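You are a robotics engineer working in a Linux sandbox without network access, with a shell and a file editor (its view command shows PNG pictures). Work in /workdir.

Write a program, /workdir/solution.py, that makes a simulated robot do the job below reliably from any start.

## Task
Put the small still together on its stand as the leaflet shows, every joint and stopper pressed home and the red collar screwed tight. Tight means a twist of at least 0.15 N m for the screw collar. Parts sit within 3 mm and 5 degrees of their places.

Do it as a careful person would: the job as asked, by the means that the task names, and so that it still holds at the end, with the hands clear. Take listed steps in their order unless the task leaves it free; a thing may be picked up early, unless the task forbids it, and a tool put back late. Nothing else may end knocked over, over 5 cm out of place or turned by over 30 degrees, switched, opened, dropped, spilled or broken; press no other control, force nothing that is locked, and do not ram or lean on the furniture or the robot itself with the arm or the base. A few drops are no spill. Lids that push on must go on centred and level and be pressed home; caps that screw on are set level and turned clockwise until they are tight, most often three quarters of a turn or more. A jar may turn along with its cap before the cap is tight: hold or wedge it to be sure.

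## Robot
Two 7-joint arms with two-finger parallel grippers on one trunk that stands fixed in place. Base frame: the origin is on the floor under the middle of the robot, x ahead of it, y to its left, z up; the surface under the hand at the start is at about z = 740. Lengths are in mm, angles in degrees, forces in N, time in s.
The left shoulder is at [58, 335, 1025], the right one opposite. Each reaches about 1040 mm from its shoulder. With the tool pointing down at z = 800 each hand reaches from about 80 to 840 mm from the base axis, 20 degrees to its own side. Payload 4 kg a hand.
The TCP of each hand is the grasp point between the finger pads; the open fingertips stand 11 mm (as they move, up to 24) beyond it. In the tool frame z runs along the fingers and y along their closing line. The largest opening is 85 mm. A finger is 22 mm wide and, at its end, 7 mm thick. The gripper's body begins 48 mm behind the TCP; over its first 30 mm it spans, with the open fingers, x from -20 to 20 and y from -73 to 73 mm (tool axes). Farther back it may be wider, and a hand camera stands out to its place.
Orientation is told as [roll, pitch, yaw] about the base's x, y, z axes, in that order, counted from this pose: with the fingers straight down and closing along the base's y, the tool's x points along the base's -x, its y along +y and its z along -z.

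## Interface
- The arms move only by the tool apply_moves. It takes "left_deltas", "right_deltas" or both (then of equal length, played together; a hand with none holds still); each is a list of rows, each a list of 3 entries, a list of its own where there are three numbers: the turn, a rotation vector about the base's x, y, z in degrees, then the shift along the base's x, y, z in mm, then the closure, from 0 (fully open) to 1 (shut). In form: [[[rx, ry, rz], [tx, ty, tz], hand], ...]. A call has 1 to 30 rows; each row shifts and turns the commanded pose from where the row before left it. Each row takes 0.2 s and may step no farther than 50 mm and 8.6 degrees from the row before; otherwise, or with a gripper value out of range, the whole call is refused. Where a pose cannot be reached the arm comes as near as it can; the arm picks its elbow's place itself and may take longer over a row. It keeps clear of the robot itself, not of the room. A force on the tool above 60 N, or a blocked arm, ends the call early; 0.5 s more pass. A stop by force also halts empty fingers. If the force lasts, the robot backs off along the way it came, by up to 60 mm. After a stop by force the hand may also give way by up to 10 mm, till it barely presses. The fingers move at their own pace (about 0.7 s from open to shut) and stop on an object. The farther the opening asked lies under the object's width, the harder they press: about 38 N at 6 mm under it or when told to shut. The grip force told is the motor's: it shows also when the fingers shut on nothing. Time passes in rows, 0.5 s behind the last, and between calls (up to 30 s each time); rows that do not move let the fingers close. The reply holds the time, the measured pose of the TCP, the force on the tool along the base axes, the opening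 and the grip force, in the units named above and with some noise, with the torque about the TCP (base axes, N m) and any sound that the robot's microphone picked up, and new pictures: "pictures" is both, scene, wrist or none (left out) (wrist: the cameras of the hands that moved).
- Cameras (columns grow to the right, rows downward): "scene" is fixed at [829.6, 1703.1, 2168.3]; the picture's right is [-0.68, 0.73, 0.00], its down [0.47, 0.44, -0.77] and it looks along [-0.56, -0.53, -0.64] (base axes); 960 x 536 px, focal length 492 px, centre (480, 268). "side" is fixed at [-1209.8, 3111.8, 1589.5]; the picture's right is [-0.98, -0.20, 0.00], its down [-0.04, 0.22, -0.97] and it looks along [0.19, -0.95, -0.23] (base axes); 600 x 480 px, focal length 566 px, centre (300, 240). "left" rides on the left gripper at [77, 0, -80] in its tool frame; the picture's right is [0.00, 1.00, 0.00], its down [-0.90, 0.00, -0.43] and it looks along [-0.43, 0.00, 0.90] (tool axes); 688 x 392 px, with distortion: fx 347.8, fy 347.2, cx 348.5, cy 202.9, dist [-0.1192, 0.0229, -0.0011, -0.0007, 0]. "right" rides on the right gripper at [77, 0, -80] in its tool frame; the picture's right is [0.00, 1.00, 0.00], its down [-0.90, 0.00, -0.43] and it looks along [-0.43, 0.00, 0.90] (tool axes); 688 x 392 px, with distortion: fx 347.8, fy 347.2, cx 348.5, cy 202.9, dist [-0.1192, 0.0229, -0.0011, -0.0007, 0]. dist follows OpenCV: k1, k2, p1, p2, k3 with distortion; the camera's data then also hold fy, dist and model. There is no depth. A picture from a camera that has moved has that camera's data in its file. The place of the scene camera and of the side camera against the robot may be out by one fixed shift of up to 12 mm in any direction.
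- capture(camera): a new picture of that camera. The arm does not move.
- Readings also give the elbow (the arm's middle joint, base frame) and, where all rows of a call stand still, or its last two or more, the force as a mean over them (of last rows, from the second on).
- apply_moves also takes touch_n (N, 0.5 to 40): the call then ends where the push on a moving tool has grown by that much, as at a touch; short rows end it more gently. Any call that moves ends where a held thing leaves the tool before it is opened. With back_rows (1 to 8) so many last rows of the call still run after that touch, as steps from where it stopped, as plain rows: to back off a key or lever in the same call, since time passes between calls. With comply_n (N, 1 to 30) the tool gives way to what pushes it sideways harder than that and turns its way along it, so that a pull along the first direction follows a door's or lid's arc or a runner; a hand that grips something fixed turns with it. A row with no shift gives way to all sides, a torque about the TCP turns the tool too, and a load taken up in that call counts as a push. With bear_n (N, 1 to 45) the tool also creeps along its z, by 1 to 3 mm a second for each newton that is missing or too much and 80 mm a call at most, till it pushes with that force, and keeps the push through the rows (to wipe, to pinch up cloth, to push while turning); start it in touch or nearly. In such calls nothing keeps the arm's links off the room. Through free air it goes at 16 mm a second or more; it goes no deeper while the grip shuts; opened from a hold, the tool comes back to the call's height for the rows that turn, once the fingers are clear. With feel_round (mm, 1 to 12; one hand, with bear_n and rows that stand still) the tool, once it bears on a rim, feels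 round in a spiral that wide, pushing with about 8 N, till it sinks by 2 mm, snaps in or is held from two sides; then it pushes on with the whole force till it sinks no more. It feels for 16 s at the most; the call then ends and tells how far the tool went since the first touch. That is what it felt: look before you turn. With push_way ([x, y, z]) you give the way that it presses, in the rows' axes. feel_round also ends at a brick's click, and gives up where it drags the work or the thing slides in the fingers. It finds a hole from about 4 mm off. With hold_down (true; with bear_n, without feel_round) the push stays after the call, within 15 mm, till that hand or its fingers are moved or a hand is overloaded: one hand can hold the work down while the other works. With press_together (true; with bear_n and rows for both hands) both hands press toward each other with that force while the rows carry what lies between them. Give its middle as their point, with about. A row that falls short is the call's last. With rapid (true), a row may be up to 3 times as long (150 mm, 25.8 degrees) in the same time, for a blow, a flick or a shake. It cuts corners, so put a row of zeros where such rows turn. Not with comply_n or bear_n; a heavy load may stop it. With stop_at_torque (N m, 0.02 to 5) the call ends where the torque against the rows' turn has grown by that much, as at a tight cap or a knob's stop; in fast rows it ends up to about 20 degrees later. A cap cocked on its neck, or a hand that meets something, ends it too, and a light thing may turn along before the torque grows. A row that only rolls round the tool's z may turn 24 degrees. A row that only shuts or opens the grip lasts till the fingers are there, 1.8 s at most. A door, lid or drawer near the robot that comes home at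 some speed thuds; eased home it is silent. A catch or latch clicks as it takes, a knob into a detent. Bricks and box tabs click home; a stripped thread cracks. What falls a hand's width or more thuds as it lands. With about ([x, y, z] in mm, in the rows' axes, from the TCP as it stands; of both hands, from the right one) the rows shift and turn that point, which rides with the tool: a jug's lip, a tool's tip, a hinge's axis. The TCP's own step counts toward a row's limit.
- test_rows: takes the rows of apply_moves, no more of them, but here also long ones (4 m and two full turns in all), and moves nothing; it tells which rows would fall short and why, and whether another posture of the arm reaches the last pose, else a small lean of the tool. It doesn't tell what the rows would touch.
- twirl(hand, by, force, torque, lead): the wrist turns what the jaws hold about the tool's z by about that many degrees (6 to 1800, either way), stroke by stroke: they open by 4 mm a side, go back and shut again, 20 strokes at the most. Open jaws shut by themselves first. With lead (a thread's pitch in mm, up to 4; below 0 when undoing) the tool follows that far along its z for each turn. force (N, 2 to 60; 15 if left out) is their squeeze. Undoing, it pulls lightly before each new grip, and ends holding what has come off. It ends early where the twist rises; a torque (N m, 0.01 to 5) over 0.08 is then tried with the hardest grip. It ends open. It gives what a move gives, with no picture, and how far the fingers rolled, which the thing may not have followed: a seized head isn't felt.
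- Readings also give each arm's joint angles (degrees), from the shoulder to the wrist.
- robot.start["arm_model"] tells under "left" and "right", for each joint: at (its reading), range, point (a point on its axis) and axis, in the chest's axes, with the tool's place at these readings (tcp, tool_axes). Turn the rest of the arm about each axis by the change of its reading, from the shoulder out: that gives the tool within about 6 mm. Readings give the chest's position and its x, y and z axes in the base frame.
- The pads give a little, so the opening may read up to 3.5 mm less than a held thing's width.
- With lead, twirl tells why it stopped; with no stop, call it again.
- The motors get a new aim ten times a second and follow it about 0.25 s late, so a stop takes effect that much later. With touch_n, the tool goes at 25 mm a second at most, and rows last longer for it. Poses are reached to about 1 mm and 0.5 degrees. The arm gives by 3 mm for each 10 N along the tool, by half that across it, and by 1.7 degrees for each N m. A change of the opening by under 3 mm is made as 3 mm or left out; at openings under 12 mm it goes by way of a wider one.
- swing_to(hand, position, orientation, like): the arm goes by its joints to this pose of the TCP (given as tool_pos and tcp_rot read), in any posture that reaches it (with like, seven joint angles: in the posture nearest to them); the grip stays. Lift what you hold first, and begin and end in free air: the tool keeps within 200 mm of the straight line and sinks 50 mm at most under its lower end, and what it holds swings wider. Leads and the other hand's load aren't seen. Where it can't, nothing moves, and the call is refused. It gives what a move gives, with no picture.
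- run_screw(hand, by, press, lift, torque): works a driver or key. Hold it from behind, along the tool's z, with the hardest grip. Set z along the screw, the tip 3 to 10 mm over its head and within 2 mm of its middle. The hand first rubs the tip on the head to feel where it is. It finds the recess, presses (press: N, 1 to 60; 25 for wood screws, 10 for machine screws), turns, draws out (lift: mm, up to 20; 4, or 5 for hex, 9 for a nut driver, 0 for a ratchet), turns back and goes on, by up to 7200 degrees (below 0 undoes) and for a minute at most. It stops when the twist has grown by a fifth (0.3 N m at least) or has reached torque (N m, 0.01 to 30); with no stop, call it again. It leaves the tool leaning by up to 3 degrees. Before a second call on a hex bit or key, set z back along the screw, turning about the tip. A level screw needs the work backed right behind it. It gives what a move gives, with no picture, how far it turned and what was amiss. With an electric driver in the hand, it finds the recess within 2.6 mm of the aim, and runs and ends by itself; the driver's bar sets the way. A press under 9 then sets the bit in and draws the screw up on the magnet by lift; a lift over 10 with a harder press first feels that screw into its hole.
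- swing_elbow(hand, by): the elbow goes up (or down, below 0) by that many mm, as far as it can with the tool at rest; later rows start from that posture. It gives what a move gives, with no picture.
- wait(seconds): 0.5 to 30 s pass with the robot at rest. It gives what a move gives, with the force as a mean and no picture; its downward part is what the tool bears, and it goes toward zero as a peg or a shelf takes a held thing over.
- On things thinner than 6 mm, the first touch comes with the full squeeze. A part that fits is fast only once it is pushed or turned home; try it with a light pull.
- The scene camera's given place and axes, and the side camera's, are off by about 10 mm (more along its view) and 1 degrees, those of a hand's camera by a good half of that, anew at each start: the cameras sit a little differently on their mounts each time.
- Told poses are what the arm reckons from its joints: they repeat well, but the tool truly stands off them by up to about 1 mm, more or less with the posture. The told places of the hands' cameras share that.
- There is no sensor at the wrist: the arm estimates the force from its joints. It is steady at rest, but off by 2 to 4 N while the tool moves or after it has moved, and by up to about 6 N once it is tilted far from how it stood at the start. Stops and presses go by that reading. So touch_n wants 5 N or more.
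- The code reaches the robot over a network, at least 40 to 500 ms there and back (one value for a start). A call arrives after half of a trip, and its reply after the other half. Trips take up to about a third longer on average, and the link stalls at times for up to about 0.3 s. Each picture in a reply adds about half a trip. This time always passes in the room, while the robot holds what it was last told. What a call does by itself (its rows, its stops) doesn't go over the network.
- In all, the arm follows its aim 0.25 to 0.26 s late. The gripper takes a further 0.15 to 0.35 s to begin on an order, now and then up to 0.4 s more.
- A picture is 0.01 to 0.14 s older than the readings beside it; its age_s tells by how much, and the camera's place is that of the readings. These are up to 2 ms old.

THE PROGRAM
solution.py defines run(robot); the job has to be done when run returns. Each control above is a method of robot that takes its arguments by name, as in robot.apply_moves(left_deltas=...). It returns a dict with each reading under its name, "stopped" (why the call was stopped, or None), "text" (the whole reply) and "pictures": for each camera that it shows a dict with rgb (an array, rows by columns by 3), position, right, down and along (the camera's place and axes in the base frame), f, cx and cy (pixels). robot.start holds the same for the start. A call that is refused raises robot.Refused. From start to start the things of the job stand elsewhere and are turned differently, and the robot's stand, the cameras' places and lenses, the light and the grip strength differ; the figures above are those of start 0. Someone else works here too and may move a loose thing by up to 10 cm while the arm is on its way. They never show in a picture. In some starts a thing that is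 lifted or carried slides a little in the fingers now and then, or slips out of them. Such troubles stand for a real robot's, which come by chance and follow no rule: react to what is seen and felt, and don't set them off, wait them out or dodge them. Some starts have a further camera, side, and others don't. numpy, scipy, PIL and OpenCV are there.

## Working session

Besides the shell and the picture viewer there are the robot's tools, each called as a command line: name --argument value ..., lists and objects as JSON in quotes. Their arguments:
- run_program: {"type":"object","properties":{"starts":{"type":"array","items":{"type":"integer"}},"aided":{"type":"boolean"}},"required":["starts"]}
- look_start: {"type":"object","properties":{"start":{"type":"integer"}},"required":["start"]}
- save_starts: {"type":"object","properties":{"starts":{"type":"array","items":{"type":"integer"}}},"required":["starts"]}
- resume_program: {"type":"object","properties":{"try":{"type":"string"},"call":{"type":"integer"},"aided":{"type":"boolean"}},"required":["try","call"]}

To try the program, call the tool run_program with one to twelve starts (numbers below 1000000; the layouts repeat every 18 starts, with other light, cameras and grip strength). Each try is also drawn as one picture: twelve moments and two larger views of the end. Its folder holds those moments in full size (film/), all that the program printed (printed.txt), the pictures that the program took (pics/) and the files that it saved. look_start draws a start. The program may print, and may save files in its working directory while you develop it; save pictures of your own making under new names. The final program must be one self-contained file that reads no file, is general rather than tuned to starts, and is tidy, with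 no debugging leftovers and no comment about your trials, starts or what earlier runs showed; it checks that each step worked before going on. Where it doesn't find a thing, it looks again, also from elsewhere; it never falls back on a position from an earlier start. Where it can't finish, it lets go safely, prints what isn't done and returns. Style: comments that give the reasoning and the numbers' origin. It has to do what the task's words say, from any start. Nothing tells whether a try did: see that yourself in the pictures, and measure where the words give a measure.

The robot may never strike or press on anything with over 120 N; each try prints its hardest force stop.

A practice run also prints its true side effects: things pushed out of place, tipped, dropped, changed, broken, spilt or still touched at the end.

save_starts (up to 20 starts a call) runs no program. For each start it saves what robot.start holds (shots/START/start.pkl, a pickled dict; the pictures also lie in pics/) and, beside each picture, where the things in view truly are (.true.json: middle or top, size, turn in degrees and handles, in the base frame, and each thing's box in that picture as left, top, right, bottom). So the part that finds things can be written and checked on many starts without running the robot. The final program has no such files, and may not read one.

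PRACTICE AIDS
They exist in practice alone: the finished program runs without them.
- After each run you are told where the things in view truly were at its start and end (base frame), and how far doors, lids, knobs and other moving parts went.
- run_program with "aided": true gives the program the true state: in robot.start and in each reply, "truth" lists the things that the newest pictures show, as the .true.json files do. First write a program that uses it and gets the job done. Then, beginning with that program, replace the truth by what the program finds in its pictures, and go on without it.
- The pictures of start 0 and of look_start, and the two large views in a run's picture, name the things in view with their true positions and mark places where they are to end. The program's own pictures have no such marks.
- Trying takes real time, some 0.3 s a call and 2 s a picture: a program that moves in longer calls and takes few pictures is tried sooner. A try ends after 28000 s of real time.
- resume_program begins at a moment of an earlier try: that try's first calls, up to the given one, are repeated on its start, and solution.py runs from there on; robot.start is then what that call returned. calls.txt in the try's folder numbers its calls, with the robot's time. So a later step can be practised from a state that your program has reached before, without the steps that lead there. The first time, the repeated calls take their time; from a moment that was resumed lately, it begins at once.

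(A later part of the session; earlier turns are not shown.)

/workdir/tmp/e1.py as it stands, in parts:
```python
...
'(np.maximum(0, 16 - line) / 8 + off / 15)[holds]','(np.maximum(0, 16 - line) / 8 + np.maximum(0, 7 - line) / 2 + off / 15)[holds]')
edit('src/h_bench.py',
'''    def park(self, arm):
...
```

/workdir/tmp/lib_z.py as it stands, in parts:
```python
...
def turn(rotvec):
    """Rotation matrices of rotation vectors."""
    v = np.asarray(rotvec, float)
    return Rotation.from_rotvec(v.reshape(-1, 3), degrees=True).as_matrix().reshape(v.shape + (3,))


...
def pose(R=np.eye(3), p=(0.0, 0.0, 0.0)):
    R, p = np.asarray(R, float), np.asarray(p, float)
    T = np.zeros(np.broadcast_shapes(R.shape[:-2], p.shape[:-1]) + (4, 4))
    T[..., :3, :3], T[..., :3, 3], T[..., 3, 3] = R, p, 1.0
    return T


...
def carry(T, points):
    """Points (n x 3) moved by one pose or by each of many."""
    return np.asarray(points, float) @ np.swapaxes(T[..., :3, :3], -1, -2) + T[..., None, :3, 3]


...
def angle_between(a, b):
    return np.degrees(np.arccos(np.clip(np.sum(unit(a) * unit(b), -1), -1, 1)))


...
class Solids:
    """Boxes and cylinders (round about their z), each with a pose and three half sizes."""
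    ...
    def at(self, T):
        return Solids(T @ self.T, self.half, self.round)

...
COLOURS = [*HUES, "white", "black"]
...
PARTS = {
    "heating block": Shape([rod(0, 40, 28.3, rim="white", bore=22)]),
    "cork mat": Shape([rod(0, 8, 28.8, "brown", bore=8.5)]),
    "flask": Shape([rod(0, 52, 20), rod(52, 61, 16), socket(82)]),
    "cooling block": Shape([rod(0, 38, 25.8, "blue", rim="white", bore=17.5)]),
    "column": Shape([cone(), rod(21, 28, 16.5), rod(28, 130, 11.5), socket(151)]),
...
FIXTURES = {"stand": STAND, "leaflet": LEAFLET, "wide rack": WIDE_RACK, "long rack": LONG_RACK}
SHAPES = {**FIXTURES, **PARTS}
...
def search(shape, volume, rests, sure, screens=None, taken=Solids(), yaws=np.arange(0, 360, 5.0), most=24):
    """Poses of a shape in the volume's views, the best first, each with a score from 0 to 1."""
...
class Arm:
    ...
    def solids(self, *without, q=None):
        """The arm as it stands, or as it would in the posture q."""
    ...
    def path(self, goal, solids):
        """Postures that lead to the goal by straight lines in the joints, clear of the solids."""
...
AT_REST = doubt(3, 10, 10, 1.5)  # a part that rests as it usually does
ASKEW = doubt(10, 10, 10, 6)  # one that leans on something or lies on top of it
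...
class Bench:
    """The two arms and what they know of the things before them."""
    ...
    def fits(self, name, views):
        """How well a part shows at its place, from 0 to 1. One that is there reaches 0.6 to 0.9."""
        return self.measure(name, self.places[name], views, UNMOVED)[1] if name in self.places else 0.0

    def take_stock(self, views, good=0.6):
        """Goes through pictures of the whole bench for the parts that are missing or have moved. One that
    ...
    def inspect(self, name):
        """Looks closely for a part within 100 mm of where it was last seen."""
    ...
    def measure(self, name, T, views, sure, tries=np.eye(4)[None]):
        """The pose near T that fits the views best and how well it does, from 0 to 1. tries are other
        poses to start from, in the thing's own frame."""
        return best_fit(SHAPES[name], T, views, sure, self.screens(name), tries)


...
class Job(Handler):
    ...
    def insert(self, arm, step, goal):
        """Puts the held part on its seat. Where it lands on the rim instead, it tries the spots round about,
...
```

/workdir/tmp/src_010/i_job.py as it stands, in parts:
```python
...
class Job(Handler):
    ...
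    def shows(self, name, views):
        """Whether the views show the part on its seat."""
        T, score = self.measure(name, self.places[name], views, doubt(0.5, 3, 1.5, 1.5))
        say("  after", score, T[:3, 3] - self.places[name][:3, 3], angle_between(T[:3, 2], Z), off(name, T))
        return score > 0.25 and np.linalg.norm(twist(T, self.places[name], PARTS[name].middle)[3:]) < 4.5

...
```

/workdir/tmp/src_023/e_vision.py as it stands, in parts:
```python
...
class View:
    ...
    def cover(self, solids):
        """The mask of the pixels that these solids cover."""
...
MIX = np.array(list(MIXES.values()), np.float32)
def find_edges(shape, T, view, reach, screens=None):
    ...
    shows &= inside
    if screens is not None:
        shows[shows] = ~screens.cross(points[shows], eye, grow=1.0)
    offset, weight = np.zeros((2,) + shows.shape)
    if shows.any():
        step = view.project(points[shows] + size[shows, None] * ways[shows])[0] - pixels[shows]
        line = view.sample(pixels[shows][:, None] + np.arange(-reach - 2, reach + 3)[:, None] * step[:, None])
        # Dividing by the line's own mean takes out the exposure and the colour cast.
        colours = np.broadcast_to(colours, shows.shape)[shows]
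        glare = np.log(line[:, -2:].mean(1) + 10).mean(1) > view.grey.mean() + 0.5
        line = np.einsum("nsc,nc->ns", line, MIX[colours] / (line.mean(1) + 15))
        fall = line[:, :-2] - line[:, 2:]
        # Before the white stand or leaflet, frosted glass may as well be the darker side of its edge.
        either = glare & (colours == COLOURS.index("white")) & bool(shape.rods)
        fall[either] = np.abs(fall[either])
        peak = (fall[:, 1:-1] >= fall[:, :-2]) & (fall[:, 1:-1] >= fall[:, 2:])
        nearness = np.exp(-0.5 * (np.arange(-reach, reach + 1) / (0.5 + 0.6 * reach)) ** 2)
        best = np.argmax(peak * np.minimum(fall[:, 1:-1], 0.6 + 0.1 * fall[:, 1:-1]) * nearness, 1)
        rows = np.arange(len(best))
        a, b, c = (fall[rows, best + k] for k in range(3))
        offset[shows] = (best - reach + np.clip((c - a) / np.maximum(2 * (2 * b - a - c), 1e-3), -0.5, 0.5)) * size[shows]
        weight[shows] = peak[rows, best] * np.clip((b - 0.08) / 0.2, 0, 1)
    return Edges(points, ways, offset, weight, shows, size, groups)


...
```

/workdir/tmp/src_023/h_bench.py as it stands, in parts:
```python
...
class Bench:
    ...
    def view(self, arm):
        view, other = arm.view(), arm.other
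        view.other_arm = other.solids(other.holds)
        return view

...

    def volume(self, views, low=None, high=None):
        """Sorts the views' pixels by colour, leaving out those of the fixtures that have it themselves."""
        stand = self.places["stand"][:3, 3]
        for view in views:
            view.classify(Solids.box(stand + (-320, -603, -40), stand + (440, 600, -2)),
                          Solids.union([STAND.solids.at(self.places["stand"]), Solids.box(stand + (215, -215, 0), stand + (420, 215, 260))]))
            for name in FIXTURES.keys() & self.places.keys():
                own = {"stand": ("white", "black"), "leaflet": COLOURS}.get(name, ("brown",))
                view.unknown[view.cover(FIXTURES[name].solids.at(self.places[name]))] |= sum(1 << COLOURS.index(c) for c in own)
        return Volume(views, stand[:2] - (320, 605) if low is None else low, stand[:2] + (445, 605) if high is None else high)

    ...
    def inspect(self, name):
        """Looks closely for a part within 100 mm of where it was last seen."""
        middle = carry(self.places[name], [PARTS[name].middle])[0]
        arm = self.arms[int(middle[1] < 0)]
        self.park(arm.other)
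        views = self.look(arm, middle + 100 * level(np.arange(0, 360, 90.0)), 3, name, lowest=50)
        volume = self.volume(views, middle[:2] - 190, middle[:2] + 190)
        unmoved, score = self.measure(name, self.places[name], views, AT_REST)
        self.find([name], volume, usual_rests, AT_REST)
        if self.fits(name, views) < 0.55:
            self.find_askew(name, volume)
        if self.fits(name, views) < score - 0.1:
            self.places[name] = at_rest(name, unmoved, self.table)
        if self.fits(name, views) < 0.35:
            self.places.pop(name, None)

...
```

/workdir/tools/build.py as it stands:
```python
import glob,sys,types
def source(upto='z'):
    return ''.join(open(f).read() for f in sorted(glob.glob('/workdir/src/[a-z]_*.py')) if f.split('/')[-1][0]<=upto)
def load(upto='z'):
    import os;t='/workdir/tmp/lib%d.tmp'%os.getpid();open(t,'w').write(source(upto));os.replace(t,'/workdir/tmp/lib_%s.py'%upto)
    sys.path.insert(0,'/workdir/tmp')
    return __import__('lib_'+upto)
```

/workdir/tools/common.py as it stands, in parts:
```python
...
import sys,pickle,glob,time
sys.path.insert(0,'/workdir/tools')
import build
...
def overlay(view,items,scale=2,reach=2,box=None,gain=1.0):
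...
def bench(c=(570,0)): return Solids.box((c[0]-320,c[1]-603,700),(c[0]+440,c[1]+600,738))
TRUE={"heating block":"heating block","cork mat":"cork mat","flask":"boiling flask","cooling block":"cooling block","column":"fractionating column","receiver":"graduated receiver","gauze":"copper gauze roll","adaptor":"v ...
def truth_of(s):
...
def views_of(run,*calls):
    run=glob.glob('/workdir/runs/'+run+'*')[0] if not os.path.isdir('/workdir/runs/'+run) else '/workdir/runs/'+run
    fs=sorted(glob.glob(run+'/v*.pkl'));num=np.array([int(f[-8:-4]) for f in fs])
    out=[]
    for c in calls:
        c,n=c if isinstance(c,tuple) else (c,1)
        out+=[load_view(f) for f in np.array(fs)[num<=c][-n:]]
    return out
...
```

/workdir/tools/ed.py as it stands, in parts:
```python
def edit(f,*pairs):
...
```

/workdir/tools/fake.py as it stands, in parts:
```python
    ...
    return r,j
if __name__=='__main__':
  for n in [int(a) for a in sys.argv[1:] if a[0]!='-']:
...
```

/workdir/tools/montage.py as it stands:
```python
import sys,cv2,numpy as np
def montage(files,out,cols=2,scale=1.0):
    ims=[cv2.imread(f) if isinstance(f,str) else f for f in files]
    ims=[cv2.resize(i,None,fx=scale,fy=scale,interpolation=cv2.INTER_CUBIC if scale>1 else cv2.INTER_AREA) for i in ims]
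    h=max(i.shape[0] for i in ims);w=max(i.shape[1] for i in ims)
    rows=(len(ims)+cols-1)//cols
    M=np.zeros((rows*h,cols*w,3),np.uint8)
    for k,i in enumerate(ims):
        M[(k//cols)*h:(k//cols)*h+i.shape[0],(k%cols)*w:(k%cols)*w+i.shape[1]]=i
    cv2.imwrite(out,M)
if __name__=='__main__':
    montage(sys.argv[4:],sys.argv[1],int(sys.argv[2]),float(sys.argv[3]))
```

View /workdir/tmp/m.png

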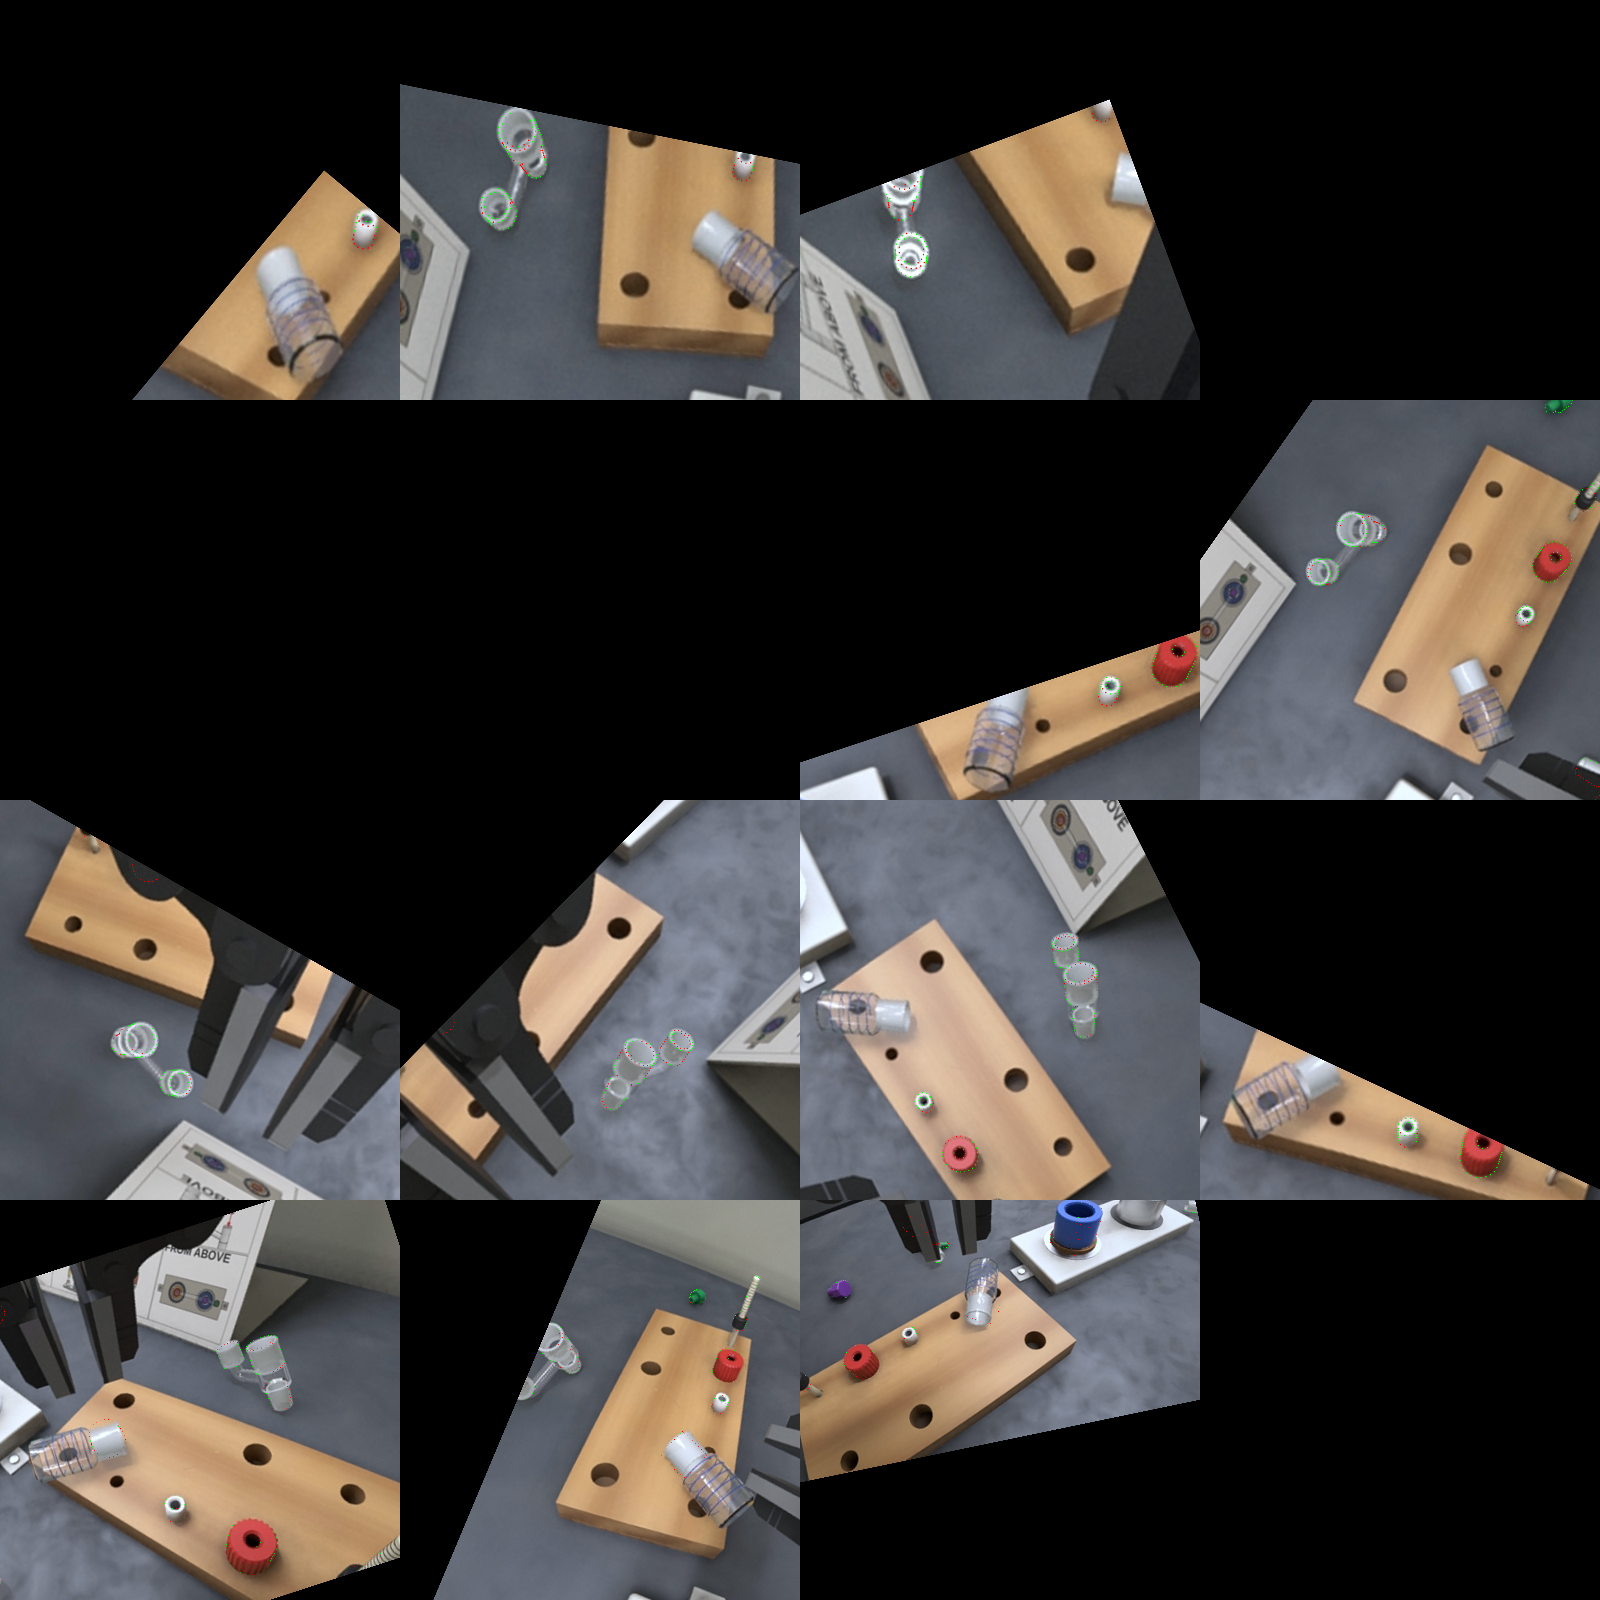

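```bash
cd /workdir; cat > tmp/t31.py <<'E'
import sys;sys.path.insert(0,'/workdir/tools')
from common import *
def bench_of(V,name):
    d=V[-1].d;b=Bench.__new__(Bench);b.places=dict(d['places']);b.fitted=list(d['fitted']);b.arms=[];b.weak=[];b.ghosts=Solids();return b
def rep(b,name,V):
    T=b.places.get(name)
    return None if T is None else (carry(T,[PARTS[name].middle])[0].round(),round(float(angle_between(T[:3,2],Z))),round(b.fits(name,V),2))
if __name__=='__main__':
  name='receiver'
  for c in (297,357,418):
    A=views_of('023_start118',(c,15));V,W=A[:12],A[12:]
    b=bench_of(V,name);b.inspect=lambda n:b.weak.append(n);b.places.pop(name,None);b.take_stock(V);print('survey',rep(b,name,V),b.weak)
    del b.inspect;b.arms=[None,None];b.all_places=lambda:b.places;b.park=lambda a:None;b.look=lambda *a,**k:W
    b.arms=[type('A',(),{'other':None})]*2
    T=b.places[name];print(' unmoved',b.measure(name,T,W,AT_REST)[1],b.measure(name,T,W,ASKEW)[1])
    b.inspect(name);print(' inspect',rep(b,name,W))
    if c==297 and name in b.places:
        montage([overlay(v,[(PARTS[name],b.places[name]),(PARTS[name],T)],2) for v in W],'tmp/m.png',2)
E
timeout 500 python tmp/t31.py
```

```text
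survey (array([ 591., -221.,  796.]), 125, np.float64(0.39)) ['receiver']
 unmoved 0.29145616877679476 0.29899145864739163
 inspect (array([ 780., -227.,  772.]), 126, np.float64(0.66))
survey (array([ 582., -220.,  795.]), 123, np.float64(0.32)) ['receiver']
 unmoved 0.20984348556432597 0.2260713992979759
 inspect (array([ 774., -257.,  779.]), 125, np.float64(0.59))
survey (array([ 590., -221.,  797.]), 131, np.float64(0.39)) ['receiver']
 unmoved 0.26597719598917524 0.2547778559708393
 inspect (array([ 777., -255.,  779.]), 128, np.float64(0.6))
```

View /workdir/tmp/m.png

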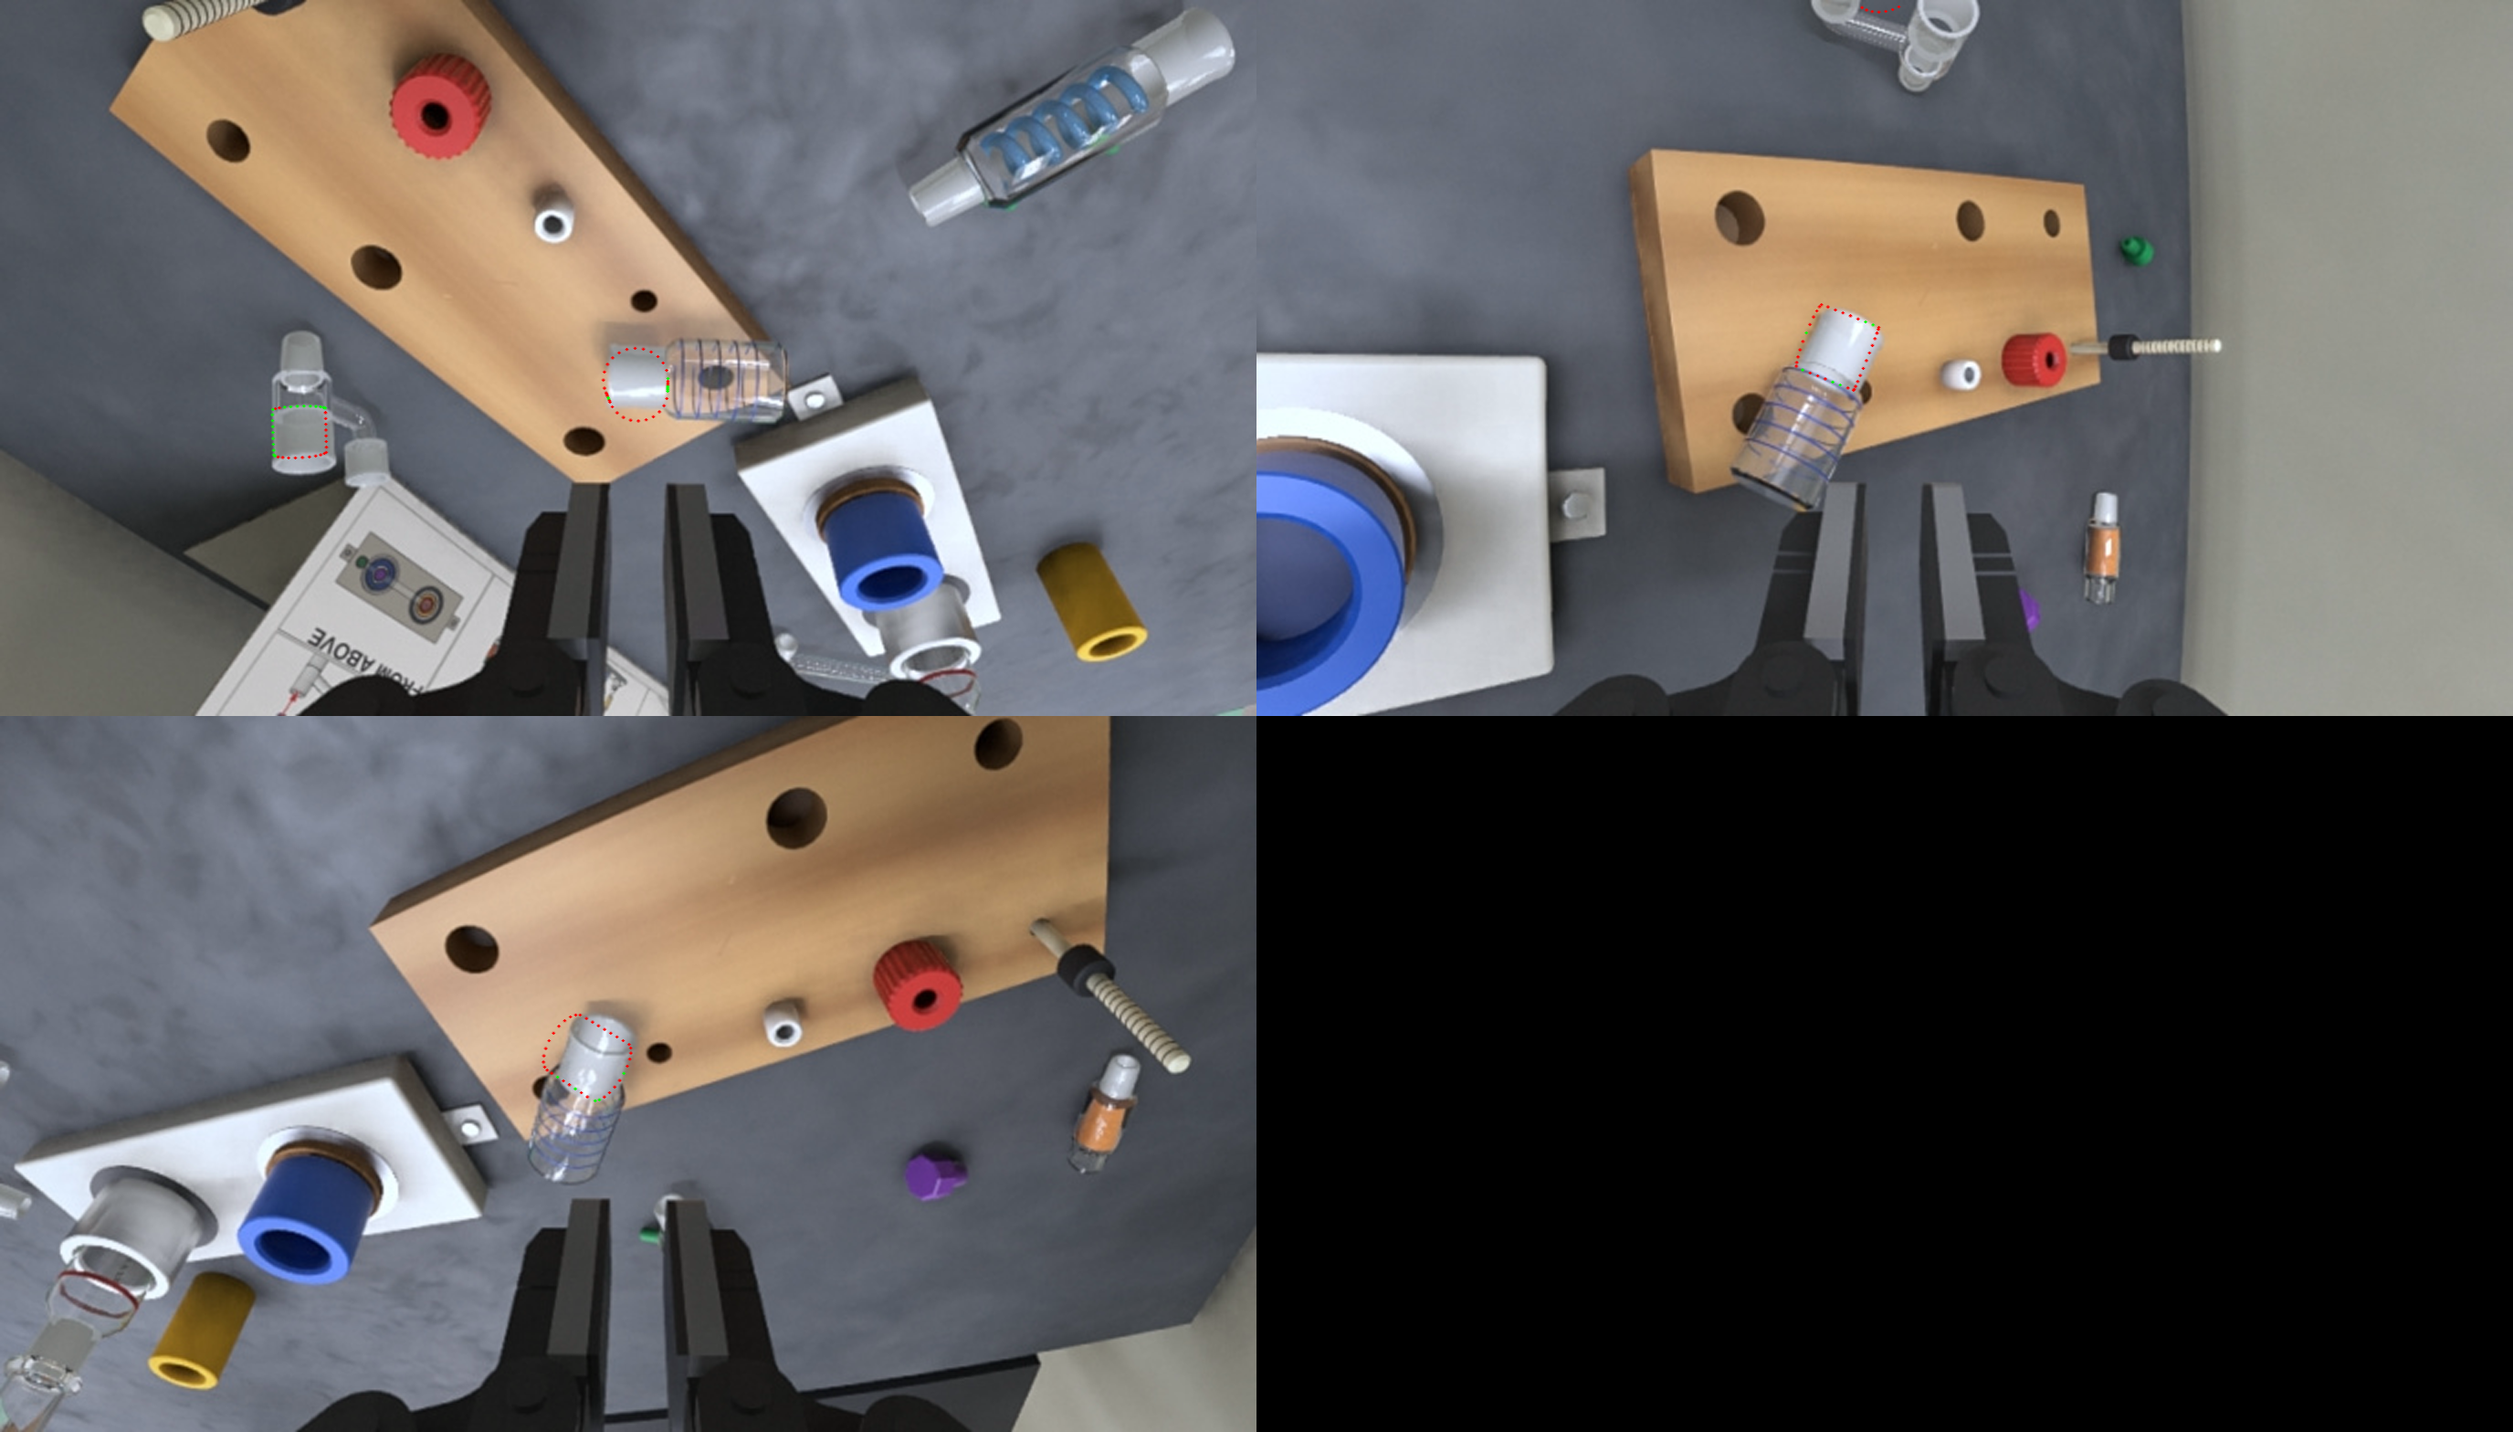

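```bash
cd /workdir; cat > tmp/e9.py <<'E'
from ed import edit
edit('src/e_vision.py',
'''        colours = np.broadcast_to(colours, shows.shape)[shows]
        glare = np.log(line[:, -2:].mean(1) + 10).mean(1) > view.grey.mean() + 0.5
        line = np.einsum("nsc,nc->ns", line, MIX[colours] / (line.mean(1) + 15))
        fall = line[:, :-2] - line[:, 2:]
        # Before the white stand or leaflet, frosted glass may as well be the darker side of its edge.
        either = glare & (colours == COLOURS.index("white")) & bool(shape.rods)
        fall[either] = np.abs(fall[either])
''',
'''        colours = np.broadcast_to(colours, shows.shape)[shows]
        frosted, behind = (colours == COLOURS.index("white")) & bool(shape.rods), np.log(line[:, -2:].mean(1) + 10) - view.grey
        # The racks' wood is as bright as frosted glass but lacks blue.
        wood = frosted & (behind[:, 0] - behind[:, 2] > 0.4) & (behind[:, 0] > 0.3)
        line = np.einsum("nsc,nc->ns", line, np.where(wood[:, None], 1.2 * Z, MIX[colours]) / (line.mean(1) + 15))
        fall = line[:, :-2] - line[:, 2:]
        # Before the white stand or leaflet, frosted glass may as well be the darker side of its edge.
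        either = frosted & ~wood & (behind.mean(1) > 0.5)
        fall[either] = np.abs(fall[either])
''')
edit('src/h_bench.py',
'''    def volume(self, views, low=None, high=None):
        """Sorts the views' pixels by colour, leaving out those of the fixtures that have it themselves."""''',
'''    def volume(self, views, low=None, high=None, sought=None):
        """Sorts the views' pixels by colour, leaving out those where a known thing shows that colour."""''',
'''            for name in FIXTURES.keys() & self.places.keys():
                own = {"stand": ("white", "black"), "leaflet": COLOURS}.get(name, ("brown",))
                view.unknown[view.cover(FIXTURES[name].solids.at(self.places[name]))] |= sum(1 << COLOURS.index(c) for c in own)
''',
'''            for name in self.places.keys() - {sought}:
                own = {"stand": ("white", "black"), "leaflet": COLOURS}.get(name, {colour for _, colour in SHAPES[name].probes})
                view.unknown[view.cover(SHAPES[name].opaque.at(self.places[name]))] |= sum(1 << i for i, c in enumerate(COLOURS) if c in own)
''',
'''self.volume(views, middle[:2] - 190, middle[:2] + 190)''','''self.volume(views, middle[:2] - 190, middle[:2] + 190, name)''')
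E
PYTHONPATH=tools python tmp/e9.py; cat >> tmp/t31.py <<'E'
    if name in b.places:
        T=b.places[name];F=T@pose(turn([180,0,0]),(0,0,114));print('  flipped',b.measure(name,F,W,ASKEW)[1],b.measure(name,F,V,ASKEW)[1],'true',b.measure(name,T,W,ASKEW)[1],b.measure(name,T,V,ASKEW)[1])
E
timeout 500 python tmp/t31.py; python - <<'E'
import sys;sys.path.insert(0,'/workdir/tools')
from common import *
print({n:{c for _,c in s.probes if c in COLOURS} for n,s in SHAPES.items()})
E
```

```text
survey (array([ 590., -222.,  795.]), 123, np.float64(0.41)) ['receiver']
 unmoved 0.3462162533096488 0.35020208508705436
 inspect (array([ 578., -195.,  781.]), 91, np.float64(0.59))
  flipped 0.6048309646128712 0.600746099373189 true 0.5914453037005614 0.6381027047638275
survey (array([ 590., -221.,  797.]), 125, np.float64(0.45)) ['receiver']
 unmoved 0.36353535840573886 0.34376180372484827
 inspect (array([ 578., -196.,  782.]), 92, np.float64(0.58))
  flipped 0.6057321113255812 0.6030809111437815 true 0.5928756677946752 0.6477272708134746
survey (array([ 590., -221.,  796.]), 125, np.float64(0.44)) ['receiver']
 unmoved 0.33285572825031545 0.3502825680446231
 inspect (array([ 578., -195.,  781.]), 90, np.float64(0.58))
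  flipped 0.6080801624856615 0.6209088452588891 true 0.5847519650616312 0.6584115293600357
{'stand': {'white'}, 'leaflet': {'white'}, 'wide rack': {'brown'}, 'long rack': {'brown'}, 'heating block': {'white'}, 'cork mat': {'brown'}, 'flask': {'white'}, 'cooling block': {'blue'}, 'column': {'white'}, 'receiver': {'white'}, 'gauze': {'copper'}, 'adaptor': {'white'}, 'sleeve': {'yellow'}, 'condenser': {'blue', 'green', 'white'}, 'drying tube': {'white', 'brown'}, 'bridge': {'white'}, 'plug': {'green'}, 'bush': {'white'}, 'stopper': {'purple'}, 'collar': {'red'}, 'thermometer': {'black', 'white'}}
```

```bash
cd /workdir; awk '$1>=555 && $1<=625' runs/023_start114/say.txt | cut -c1-250; grep -A22 "^#58[23] " runs/023_start114/text.txt | grep -v "^left\|^chest" | cut -c1-250; echo; awk '$1>=425 && $1<=540' runs/023_start111/say.txt | cut -c1-250
```

```text
558  seen 0.55 [[0.9 -0.8 -1.7]] err[2.4 -1.5 -1.4] t90
560  seen 0.54 [[0.1 0.3 -0.8]] err[2.5 -1.1 -0.6] t90
562  grip 24.10 24.60 [1.8 2.4 0.8]
565  refused swing_to it found no way there; nothing moved
574  refused swing_to it found no way there; nothing moved
578  refused swing_to it found no way there; nothing moved
583  note stopped (right hand): the arm was blocked (hand on something outside); the commanded pose is now the measured one
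583 !! the right arm was stopped (right hand): the arm was blocked (hand on something outside); the commanded pose is now the measured one @1348
587  rise [-2.9 2.1 7.1 12.1 17.1 22.1 27.1]
596  held 0.39 [-0.3 -0.6 2 -0.8 -1 0.5] 0.38 [-1.3 -1.2 1.9 -0.4 -1.3 0.7]
596  -> 0.54 err[0.7 -0.3 -1.6] t4
600  low -1.23 [1.5 0.4 5.9]
602 bridge left True 1.14 [595.7 1.3 959.5] 90.00 tilts 16.13 15.06 @1394
612  seen 0.45 [[1.8 -1.2 -1 ]] err[1.8 -0.2 -0.8] t3
614  seen 0.41 [[-0.1 0 -1.6]] err[1.7 -0.2 -1.3] t3
616  grip 13.70 12.00 [0.6 0.3 -0.7]
#582 swing_to {'hand': 'right'}
clock: 1346.8
right_tool_pos: [325.1, 132.2, 757.9]
right_tcp_rot: [24.1, 57.4, -77.0]
right_wrist_force: [-0.9, 24.2, 47.0]
right_torque: [0.69, -0.57, 0.03]
right_finger_gap: 33.8
right_grip_force: 10.0
right_joint angles: [21.8, 71.1, -30.0, 133.1, 18.6, -64.7, 53.9]
right_elbow: [430.9, -189.0, 1164.1]
#583 swing_to {'hand': 'right'}
clock: 1348.4
right_tool_pos: [323.6, 132.4, 760.5]
right_tcp_rot: [14.5, 61.2, -88.8]
right_wrist_force: [-0.8, 0.5, 10.1]
right_torque: [0.27, -0.03, -0.16]
right_finger_gap: 31.7
right_grip_force: 0.0
right_joint angles: [20.9, 72.9, -31.1, 133.6, 19.1, -67.0, 49.0]
right_elbow: [437.1, -193.1, 1152.2]
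stops so far: 1
stopped (right hand): the arm was blocked (hand on something outside); the commanded pose is now the measured one
#584 swing_to {'hand': 'left'}

426  tower 0.51 -87.96 1.65 err[0.7 0.2 1.9] t0
426  side arm 0.64 -88.13 -86.00
426 sleeve left True 1.18 [545.2 -28.1 865 ] 45.00 tilts 0.00 0.00 @820
433  seen 0.65 [[-0.2 0 -0.3]] err[-0.3 -0.4 0.2] t0
435  seen 0.71 [[-0.1 -0.1 -0.3]] err[-0.4 -0.4 0.2] t0
437  grip 40.50 43.80 [0.4 0 1.6]
438  note stopped in row 5 (left hand): the held thing left the tool; the commanded pose is now the measured one
439 !! the sleeve slipped out of the fingers @847
476 take_stock [] sleeve [583 104 772] t0 err[-0.2 -0.6 0.5] t0 missing [] @925
476 sleeve left True 1.18 [545.2 -28.1 865 ] 45.00 tilts 0.00 0.00 @925
481  seen 0.70 [[-0.3 0.1 0.5]] err[-0.5 -0.5 1 ] t0
483  seen 0.70 [[0 -0.3 -0.2]] err[-0.5 -0.8 0.2] t0
485  note stopped in row 1 (left hand): the held thing left the tool; the commanded pose is now the measured one
485  grip 42.40 43.80 [0.6 -0.8 0.2]
497 inspect ['sleeve'] sleeve [582 105 772] t0 err[-0.4 0.7 0.5] t0 missing [] @971
497 !! the fingers didn't get hold of the sleeve @971
497 sleeve left True 1.18 [545.2 -28.1 865 ] 45.00 tilts 0.00 0.00 @971
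502  seen 0.71 [[-0.1 -0.5 -0.1]] err[-0.5 0.2 0.4] t0
504  seen 0.71 [[-0.2 -0.1 -0.4]] err[-0.7 0.1 0.1] t0
506  grip 40.80 43.80 [1.4 -0.9 0.8]
518  mouth 0.64 [-0.7 -0.4 0.4]
518  held 0.53 [-0.5 0 0 -0.3 -0.1 1.2] 0.55 [-0.7 -0.5 0 0.1 -0.3 1 ]
518  -> 0.61 err[0 0.3 1 ] t0
527  low 7.75 [0.6 -0.6 2.7]
531  after 0.82 [-0.8 -0.9 -0.1] 0.76 err[0.4 -0.6 0.4] t0
531 condenser right True 5.11 [545.1 -148.1 871 ] 1.87 tilts 0.00 90.00 @1037
535  seen 0.67 [[0 -0.2 0.5]] err[0 -1 0.7] t90
537  seen 0.66 [[0 0 0.6]] err[0 -1 0.8] t90
539  grip 32.10 32.00 [0.4 -0.5 0.1]
```

```bash
cd /workdir; python - <<'E'
import re
t=open('runs/023_start114/text.txt').read()
for b in re.split(r'(?m)^#',t)[1:]:
    n=int(b.split()[0])
    if 562<=n<=590:
        g=lambda k:(re.search(k+r': (.*)',b) or [0,''])[1]
        print(b.split('\n')[0][:36],g('clock'),g('right_tool_pos'),g('right_tcp_rot'),g('right_wrist_force'),g('right_finger_gap'),g('right_joint angles'))
E
grep " bridge " runs/023_start114/say.txt | head -3; cat runs/023_start114/printed.txt | tail -5; ls runs/023_start114/s05*
```

```text
562 apply_moves {} 1291.2 [578.0, -106.0, 917.5] [86.3, -89.8, -11.3] [1.2, -1.9, 0.4] 34.6 [-7.5, 61.8, 3.5, 104.9, -96.5, 91.6, -13.9]
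563 apply_moves {} 1293.5 [578.0, -106.0, 917.5] [86.7, -89.8, -11.7] [1.2, -1.9, 0.4] 34.6 [-7.5, 61.8, 3.5, 104.9, -96.5, 91.6, -13.9]
564 swing_to {'hand': 'left'} 1295.6 [578.0, -105.9, 917.5] [86.8, -89.8, -11.8] [1.0, -2.0, 0.4] 34.6 [-7.4, 61.8, 3.5, 104.9, -96.5, 91.6, -13.9]
565 swing_to {'hand': 'left'} 1299.2 [578.0, -106.0, 917.5] [86.0, -89.8, -11.0] [1.2, -1.9, -0.1] 34.6 [-7.5, 61.8, 3.5, 104.9, -96.5, 91.6, -13.9]
566 swing_to {'hand': 'left'} 1301.3 [578.0, -106.0, 917.5] [85.5, -89.8, -10.5] [1.2, -1.9, 0.0] 34.6 [-7.5, 61.8, 3.5, 104.9, -96.5, 91.6, -13.9]
567 swing_to {'hand': 'left'} 1303.0 [578.0, -106.0, 917.6] [86.0, -89.8, -11.0] [1.2, -2.4, -1.7] 34.6 [-7.5, 61.8, 3.5, 104.9, -96.5, 91.6, -13.9]
568 swing_to {'hand': 'left'} 1304.8 [578.0, -106.0, 917.5] [86.0, -89.8, -11.0] [1.2, -2.3, -1.7] 34.6 [-7.5, 61.8, 3.5, 104.9, -96.5, 91.6, -13.9]
569 swing_to {'hand': 'left'} 1306.4 [578.0, -106.0, 917.5] [85.3, -89.8, -10.3] [1.3, -2.3, -1.7] 34.6 [-7.5, 61.8, 3.5, 104.9, -96.5, 91.6, -13.9]
570 swing_to {'hand': 'left'} 1309.1 [578.0, -106.1, 917.5] [86.4, -89.8, -11.4] [1.3, -2.3, -1.7] 34.6 [-7.5, 61.8, 3.5, 104.9, -96.5, 91.6, -13.9]
571 swing_to {'hand': 'left'} 1311.8 [578.0, -106.0, 917.5] [86.1, -89.8, -11.1] [1.2, -2.4, -1.7] 34.6 [-7.5, 61.8, 3.5, 104.9, -96.5, 91.6, -13.9]
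572 swing_to {'hand': 'left'} 1313.2 [578.0, -106.0, 917.6] [86.2, -89.8, -11.3] [1.2, -2.4, -1.7] 34.6 [-7.5, 61.8, 3.4, 104.9, -96.5, 91.6, -13.9]
573 capture {'camera': 'left'}      
574 swing_to {'hand': 'right'} 1318.0 [563.9, -88.1, 1239.8] [-94.2, -47.4, 166.4] [0.9, -0.5, 0.0] 34.6 [-7.8, 23.2, -0.3, 103.3, -97.6, 84.3, -10.4]
575 swing_to {'hand': 'right'} 1320.2 [453.3, -6.5, 1223.0] [-111.1, -67.5, -161.4] [0.6, 0.2, 0.4] 34.6 [-1.7, 24.4, -5.4, 112.3, -97.0, 91.3, -21.9]
576 swing_to {'hand': 'right'} 1322.0 [335.6, 37.2, 1223.7] [-179.7, -75.0, -77.2] [-1.9, 0.8, 2.0] 34.6 [5.2, 25.6, -9.4, 121.3, -96.6, 98.8, -33.7]
577 swing_to {'hand': 'right'} 1323.7 [225.9, 45.0, 1238.3] [141.1, -59.0, -21.3] [-2.8, 1.9, 1.5] 34.6 [12.0, 27.2, -13.4, 129.9, -95.9, 106.6, -45.5]
578 swing_to {'hand': 'right'} 1338.4 [289.5, 111.6, 1114.3] [124.4, 4.3, 2.9] [-0.2, -0.2, 0.4] 34.6 [24.1, 60.7, -19.1, 132.7, 65.2, -115.6, 106.1]
579 swing_to {'hand': 'right'} 1340.8 [322.0, 151.8, 1019.2] [108.4, 20.3, -1.2] [-1.0, 0.0, 1.8] 34.6 [22.8, 64.1, -22.4, 132.6, 52.7, -100.9, 93.5]
580 swing_to {'hand': 'right'} 1342.6 [344.2, 161.7, 911.8] [88.9, 37.9, -13.7] [-0.6, -0.1, -0.2] 34.6 [22.6, 67.1, -23.9, 132.8, 40.3, -87.5, 80.1]
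581 swing_to {'hand': 'right'} 1344.4 [344.6, 143.5, 804.2] [57.3, 51.8, -42.5] [-1.4, 0.5, -1.1] 34.6 [22.2, 69.8, -26.0, 133.0, 27.5, -73.5, 66.6]
582 swing_to {'hand': 'right'} 1346.8 [325.1, 132.2, 757.9] [24.1, 57.4, -77.0] [-0.9, 24.2, 47.0] 33.8 [21.8, 71.1, -30.0, 133.1, 18.6, -64.7, 53.9]
583 swing_to {'hand': 'right'} 1348.4 [323.6, 132.4, 760.5] [14.5, 61.2, -88.8] [-0.8, 0.5, 10.1] 31.7 [20.9, 72.9, -31.1, 133.6, 19.1, -67.0, 49.0]
584 swing_to {'hand': 'left'} 1351.7 [326.1, 132.2, 761.1] [15.7, 60.7, -87.9] [0.5, 1.0, 5.0] 36.0 [21.3, 72.3, -30.8, 133.6, 18.4, -67.1, 49.1]
585 swing_to {'hand': 'left'} 1355.1 [325.6, 132.6, 760.8] [15.7, 60.7, -87.8] [0.4, 1.1, 5.8] 36.0 [21.4, 72.4, -30.8, 133.6, 18.5, -67.1, 49.1]
586 swing_to {'hand': 'left'} 1356.5 [325.4, 132.5, 760.8] [15.7, 60.7, -87.8] [0.4, 1.2, 5.7] 36.0 [21.4, 72.4, -30.8, 133.6, 18.5, -67.1, 49.1]
587 capture {'camera': 'left'}      
588 apply_moves {} 1360.4 [324.6, 132.3, 788.7] [15.7, 60.4, -87.8] [-0.5, -0.1, -2.2] 34.9 [21.2, 67.3, -32.5, 135.5, 16.0, -64.6, 47.8]
589 swing_to {'hand': 'right'} 1362.5 [377.0, 163.6, 964.0] [58.9, 62.7, -52.1] [-1.1, 0.4, -0.2] 34.9 [23.4, 45.6, -34.0, 135.0, 10.9, -65.8, 46.7]
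590 swing_to {'hand': 'right'} 1365.8 [359.9, 303.9, 1036.6] [93.1, 24.2, 4.3] [-0.2, 1.3, 0.7] 34.9 [30.3, 51.8, -23.5, 104.7, 53.8, -62.6, 57.1]
59  cornered? bridge 0.36 0.36
550 bridge left False 5.96 [386.4 269.1 740.4] 30.00 tilts 60.00 30.14 @1251
602 bridge left True 1.14 [595.7 1.3 959.5] 90.00 tilts 16.13 15.06 @1394
The still is built.
cpu 154 calls 1021 fitted 17
runs/023_start114/s0504.pkl
runs/023_start114/s0550.pkl
```

```bash
cd /workdir; cat > tmp/t32.py <<'E'
import re,glob,numpy as np,sys
np.set_printoptions(precision=0,suppress=True,linewidth=200)
N=0;R=0
for f in sorted(glob.glob('runs/0[12]*_start*/text.txt')):
    if int(f[5:8])<17: continue
    last={};clock=0
    for b in re.split(r'(?m)^#',open(f).read())[1:]:
        g=lambda k:(re.search(k+r': (.*)',b) or [0,''])[1]
        if not g('clock'): continue
        for s in ('left','right'):
            q=np.array(eval(g(s+'_joint angles')));p=np.array(eval(g(s+'_tool_pos')))
            if 'swing_to' in b[:20] and s in b[:40] and s in last:
                N+=1;d=np.abs(q-last[s][0]).max();dt=float(g('clock'))-clock
                if d>68 or (dt>6 and dt>3+d/8 and 0): print(f[5:18],b.split()[0],s,round(d),round(dt,1),last[s][0],q,last[s][1],p)
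            last[s]=q,p
        clock=float(g('clock'))
    R+=open(f.replace('text','say')).read().count('refused')
print(N,R)
E
python tmp/t32.py
```

```text
023_start114/ 578 right 222 14.7 [ 12.  27. -13. 130. -96. 107. -46.] [  24.   61.  -19.  133.   65. -116.  106.] [ 226.   45. 1238.] [ 290.  112. 1114.]
21124 79
```

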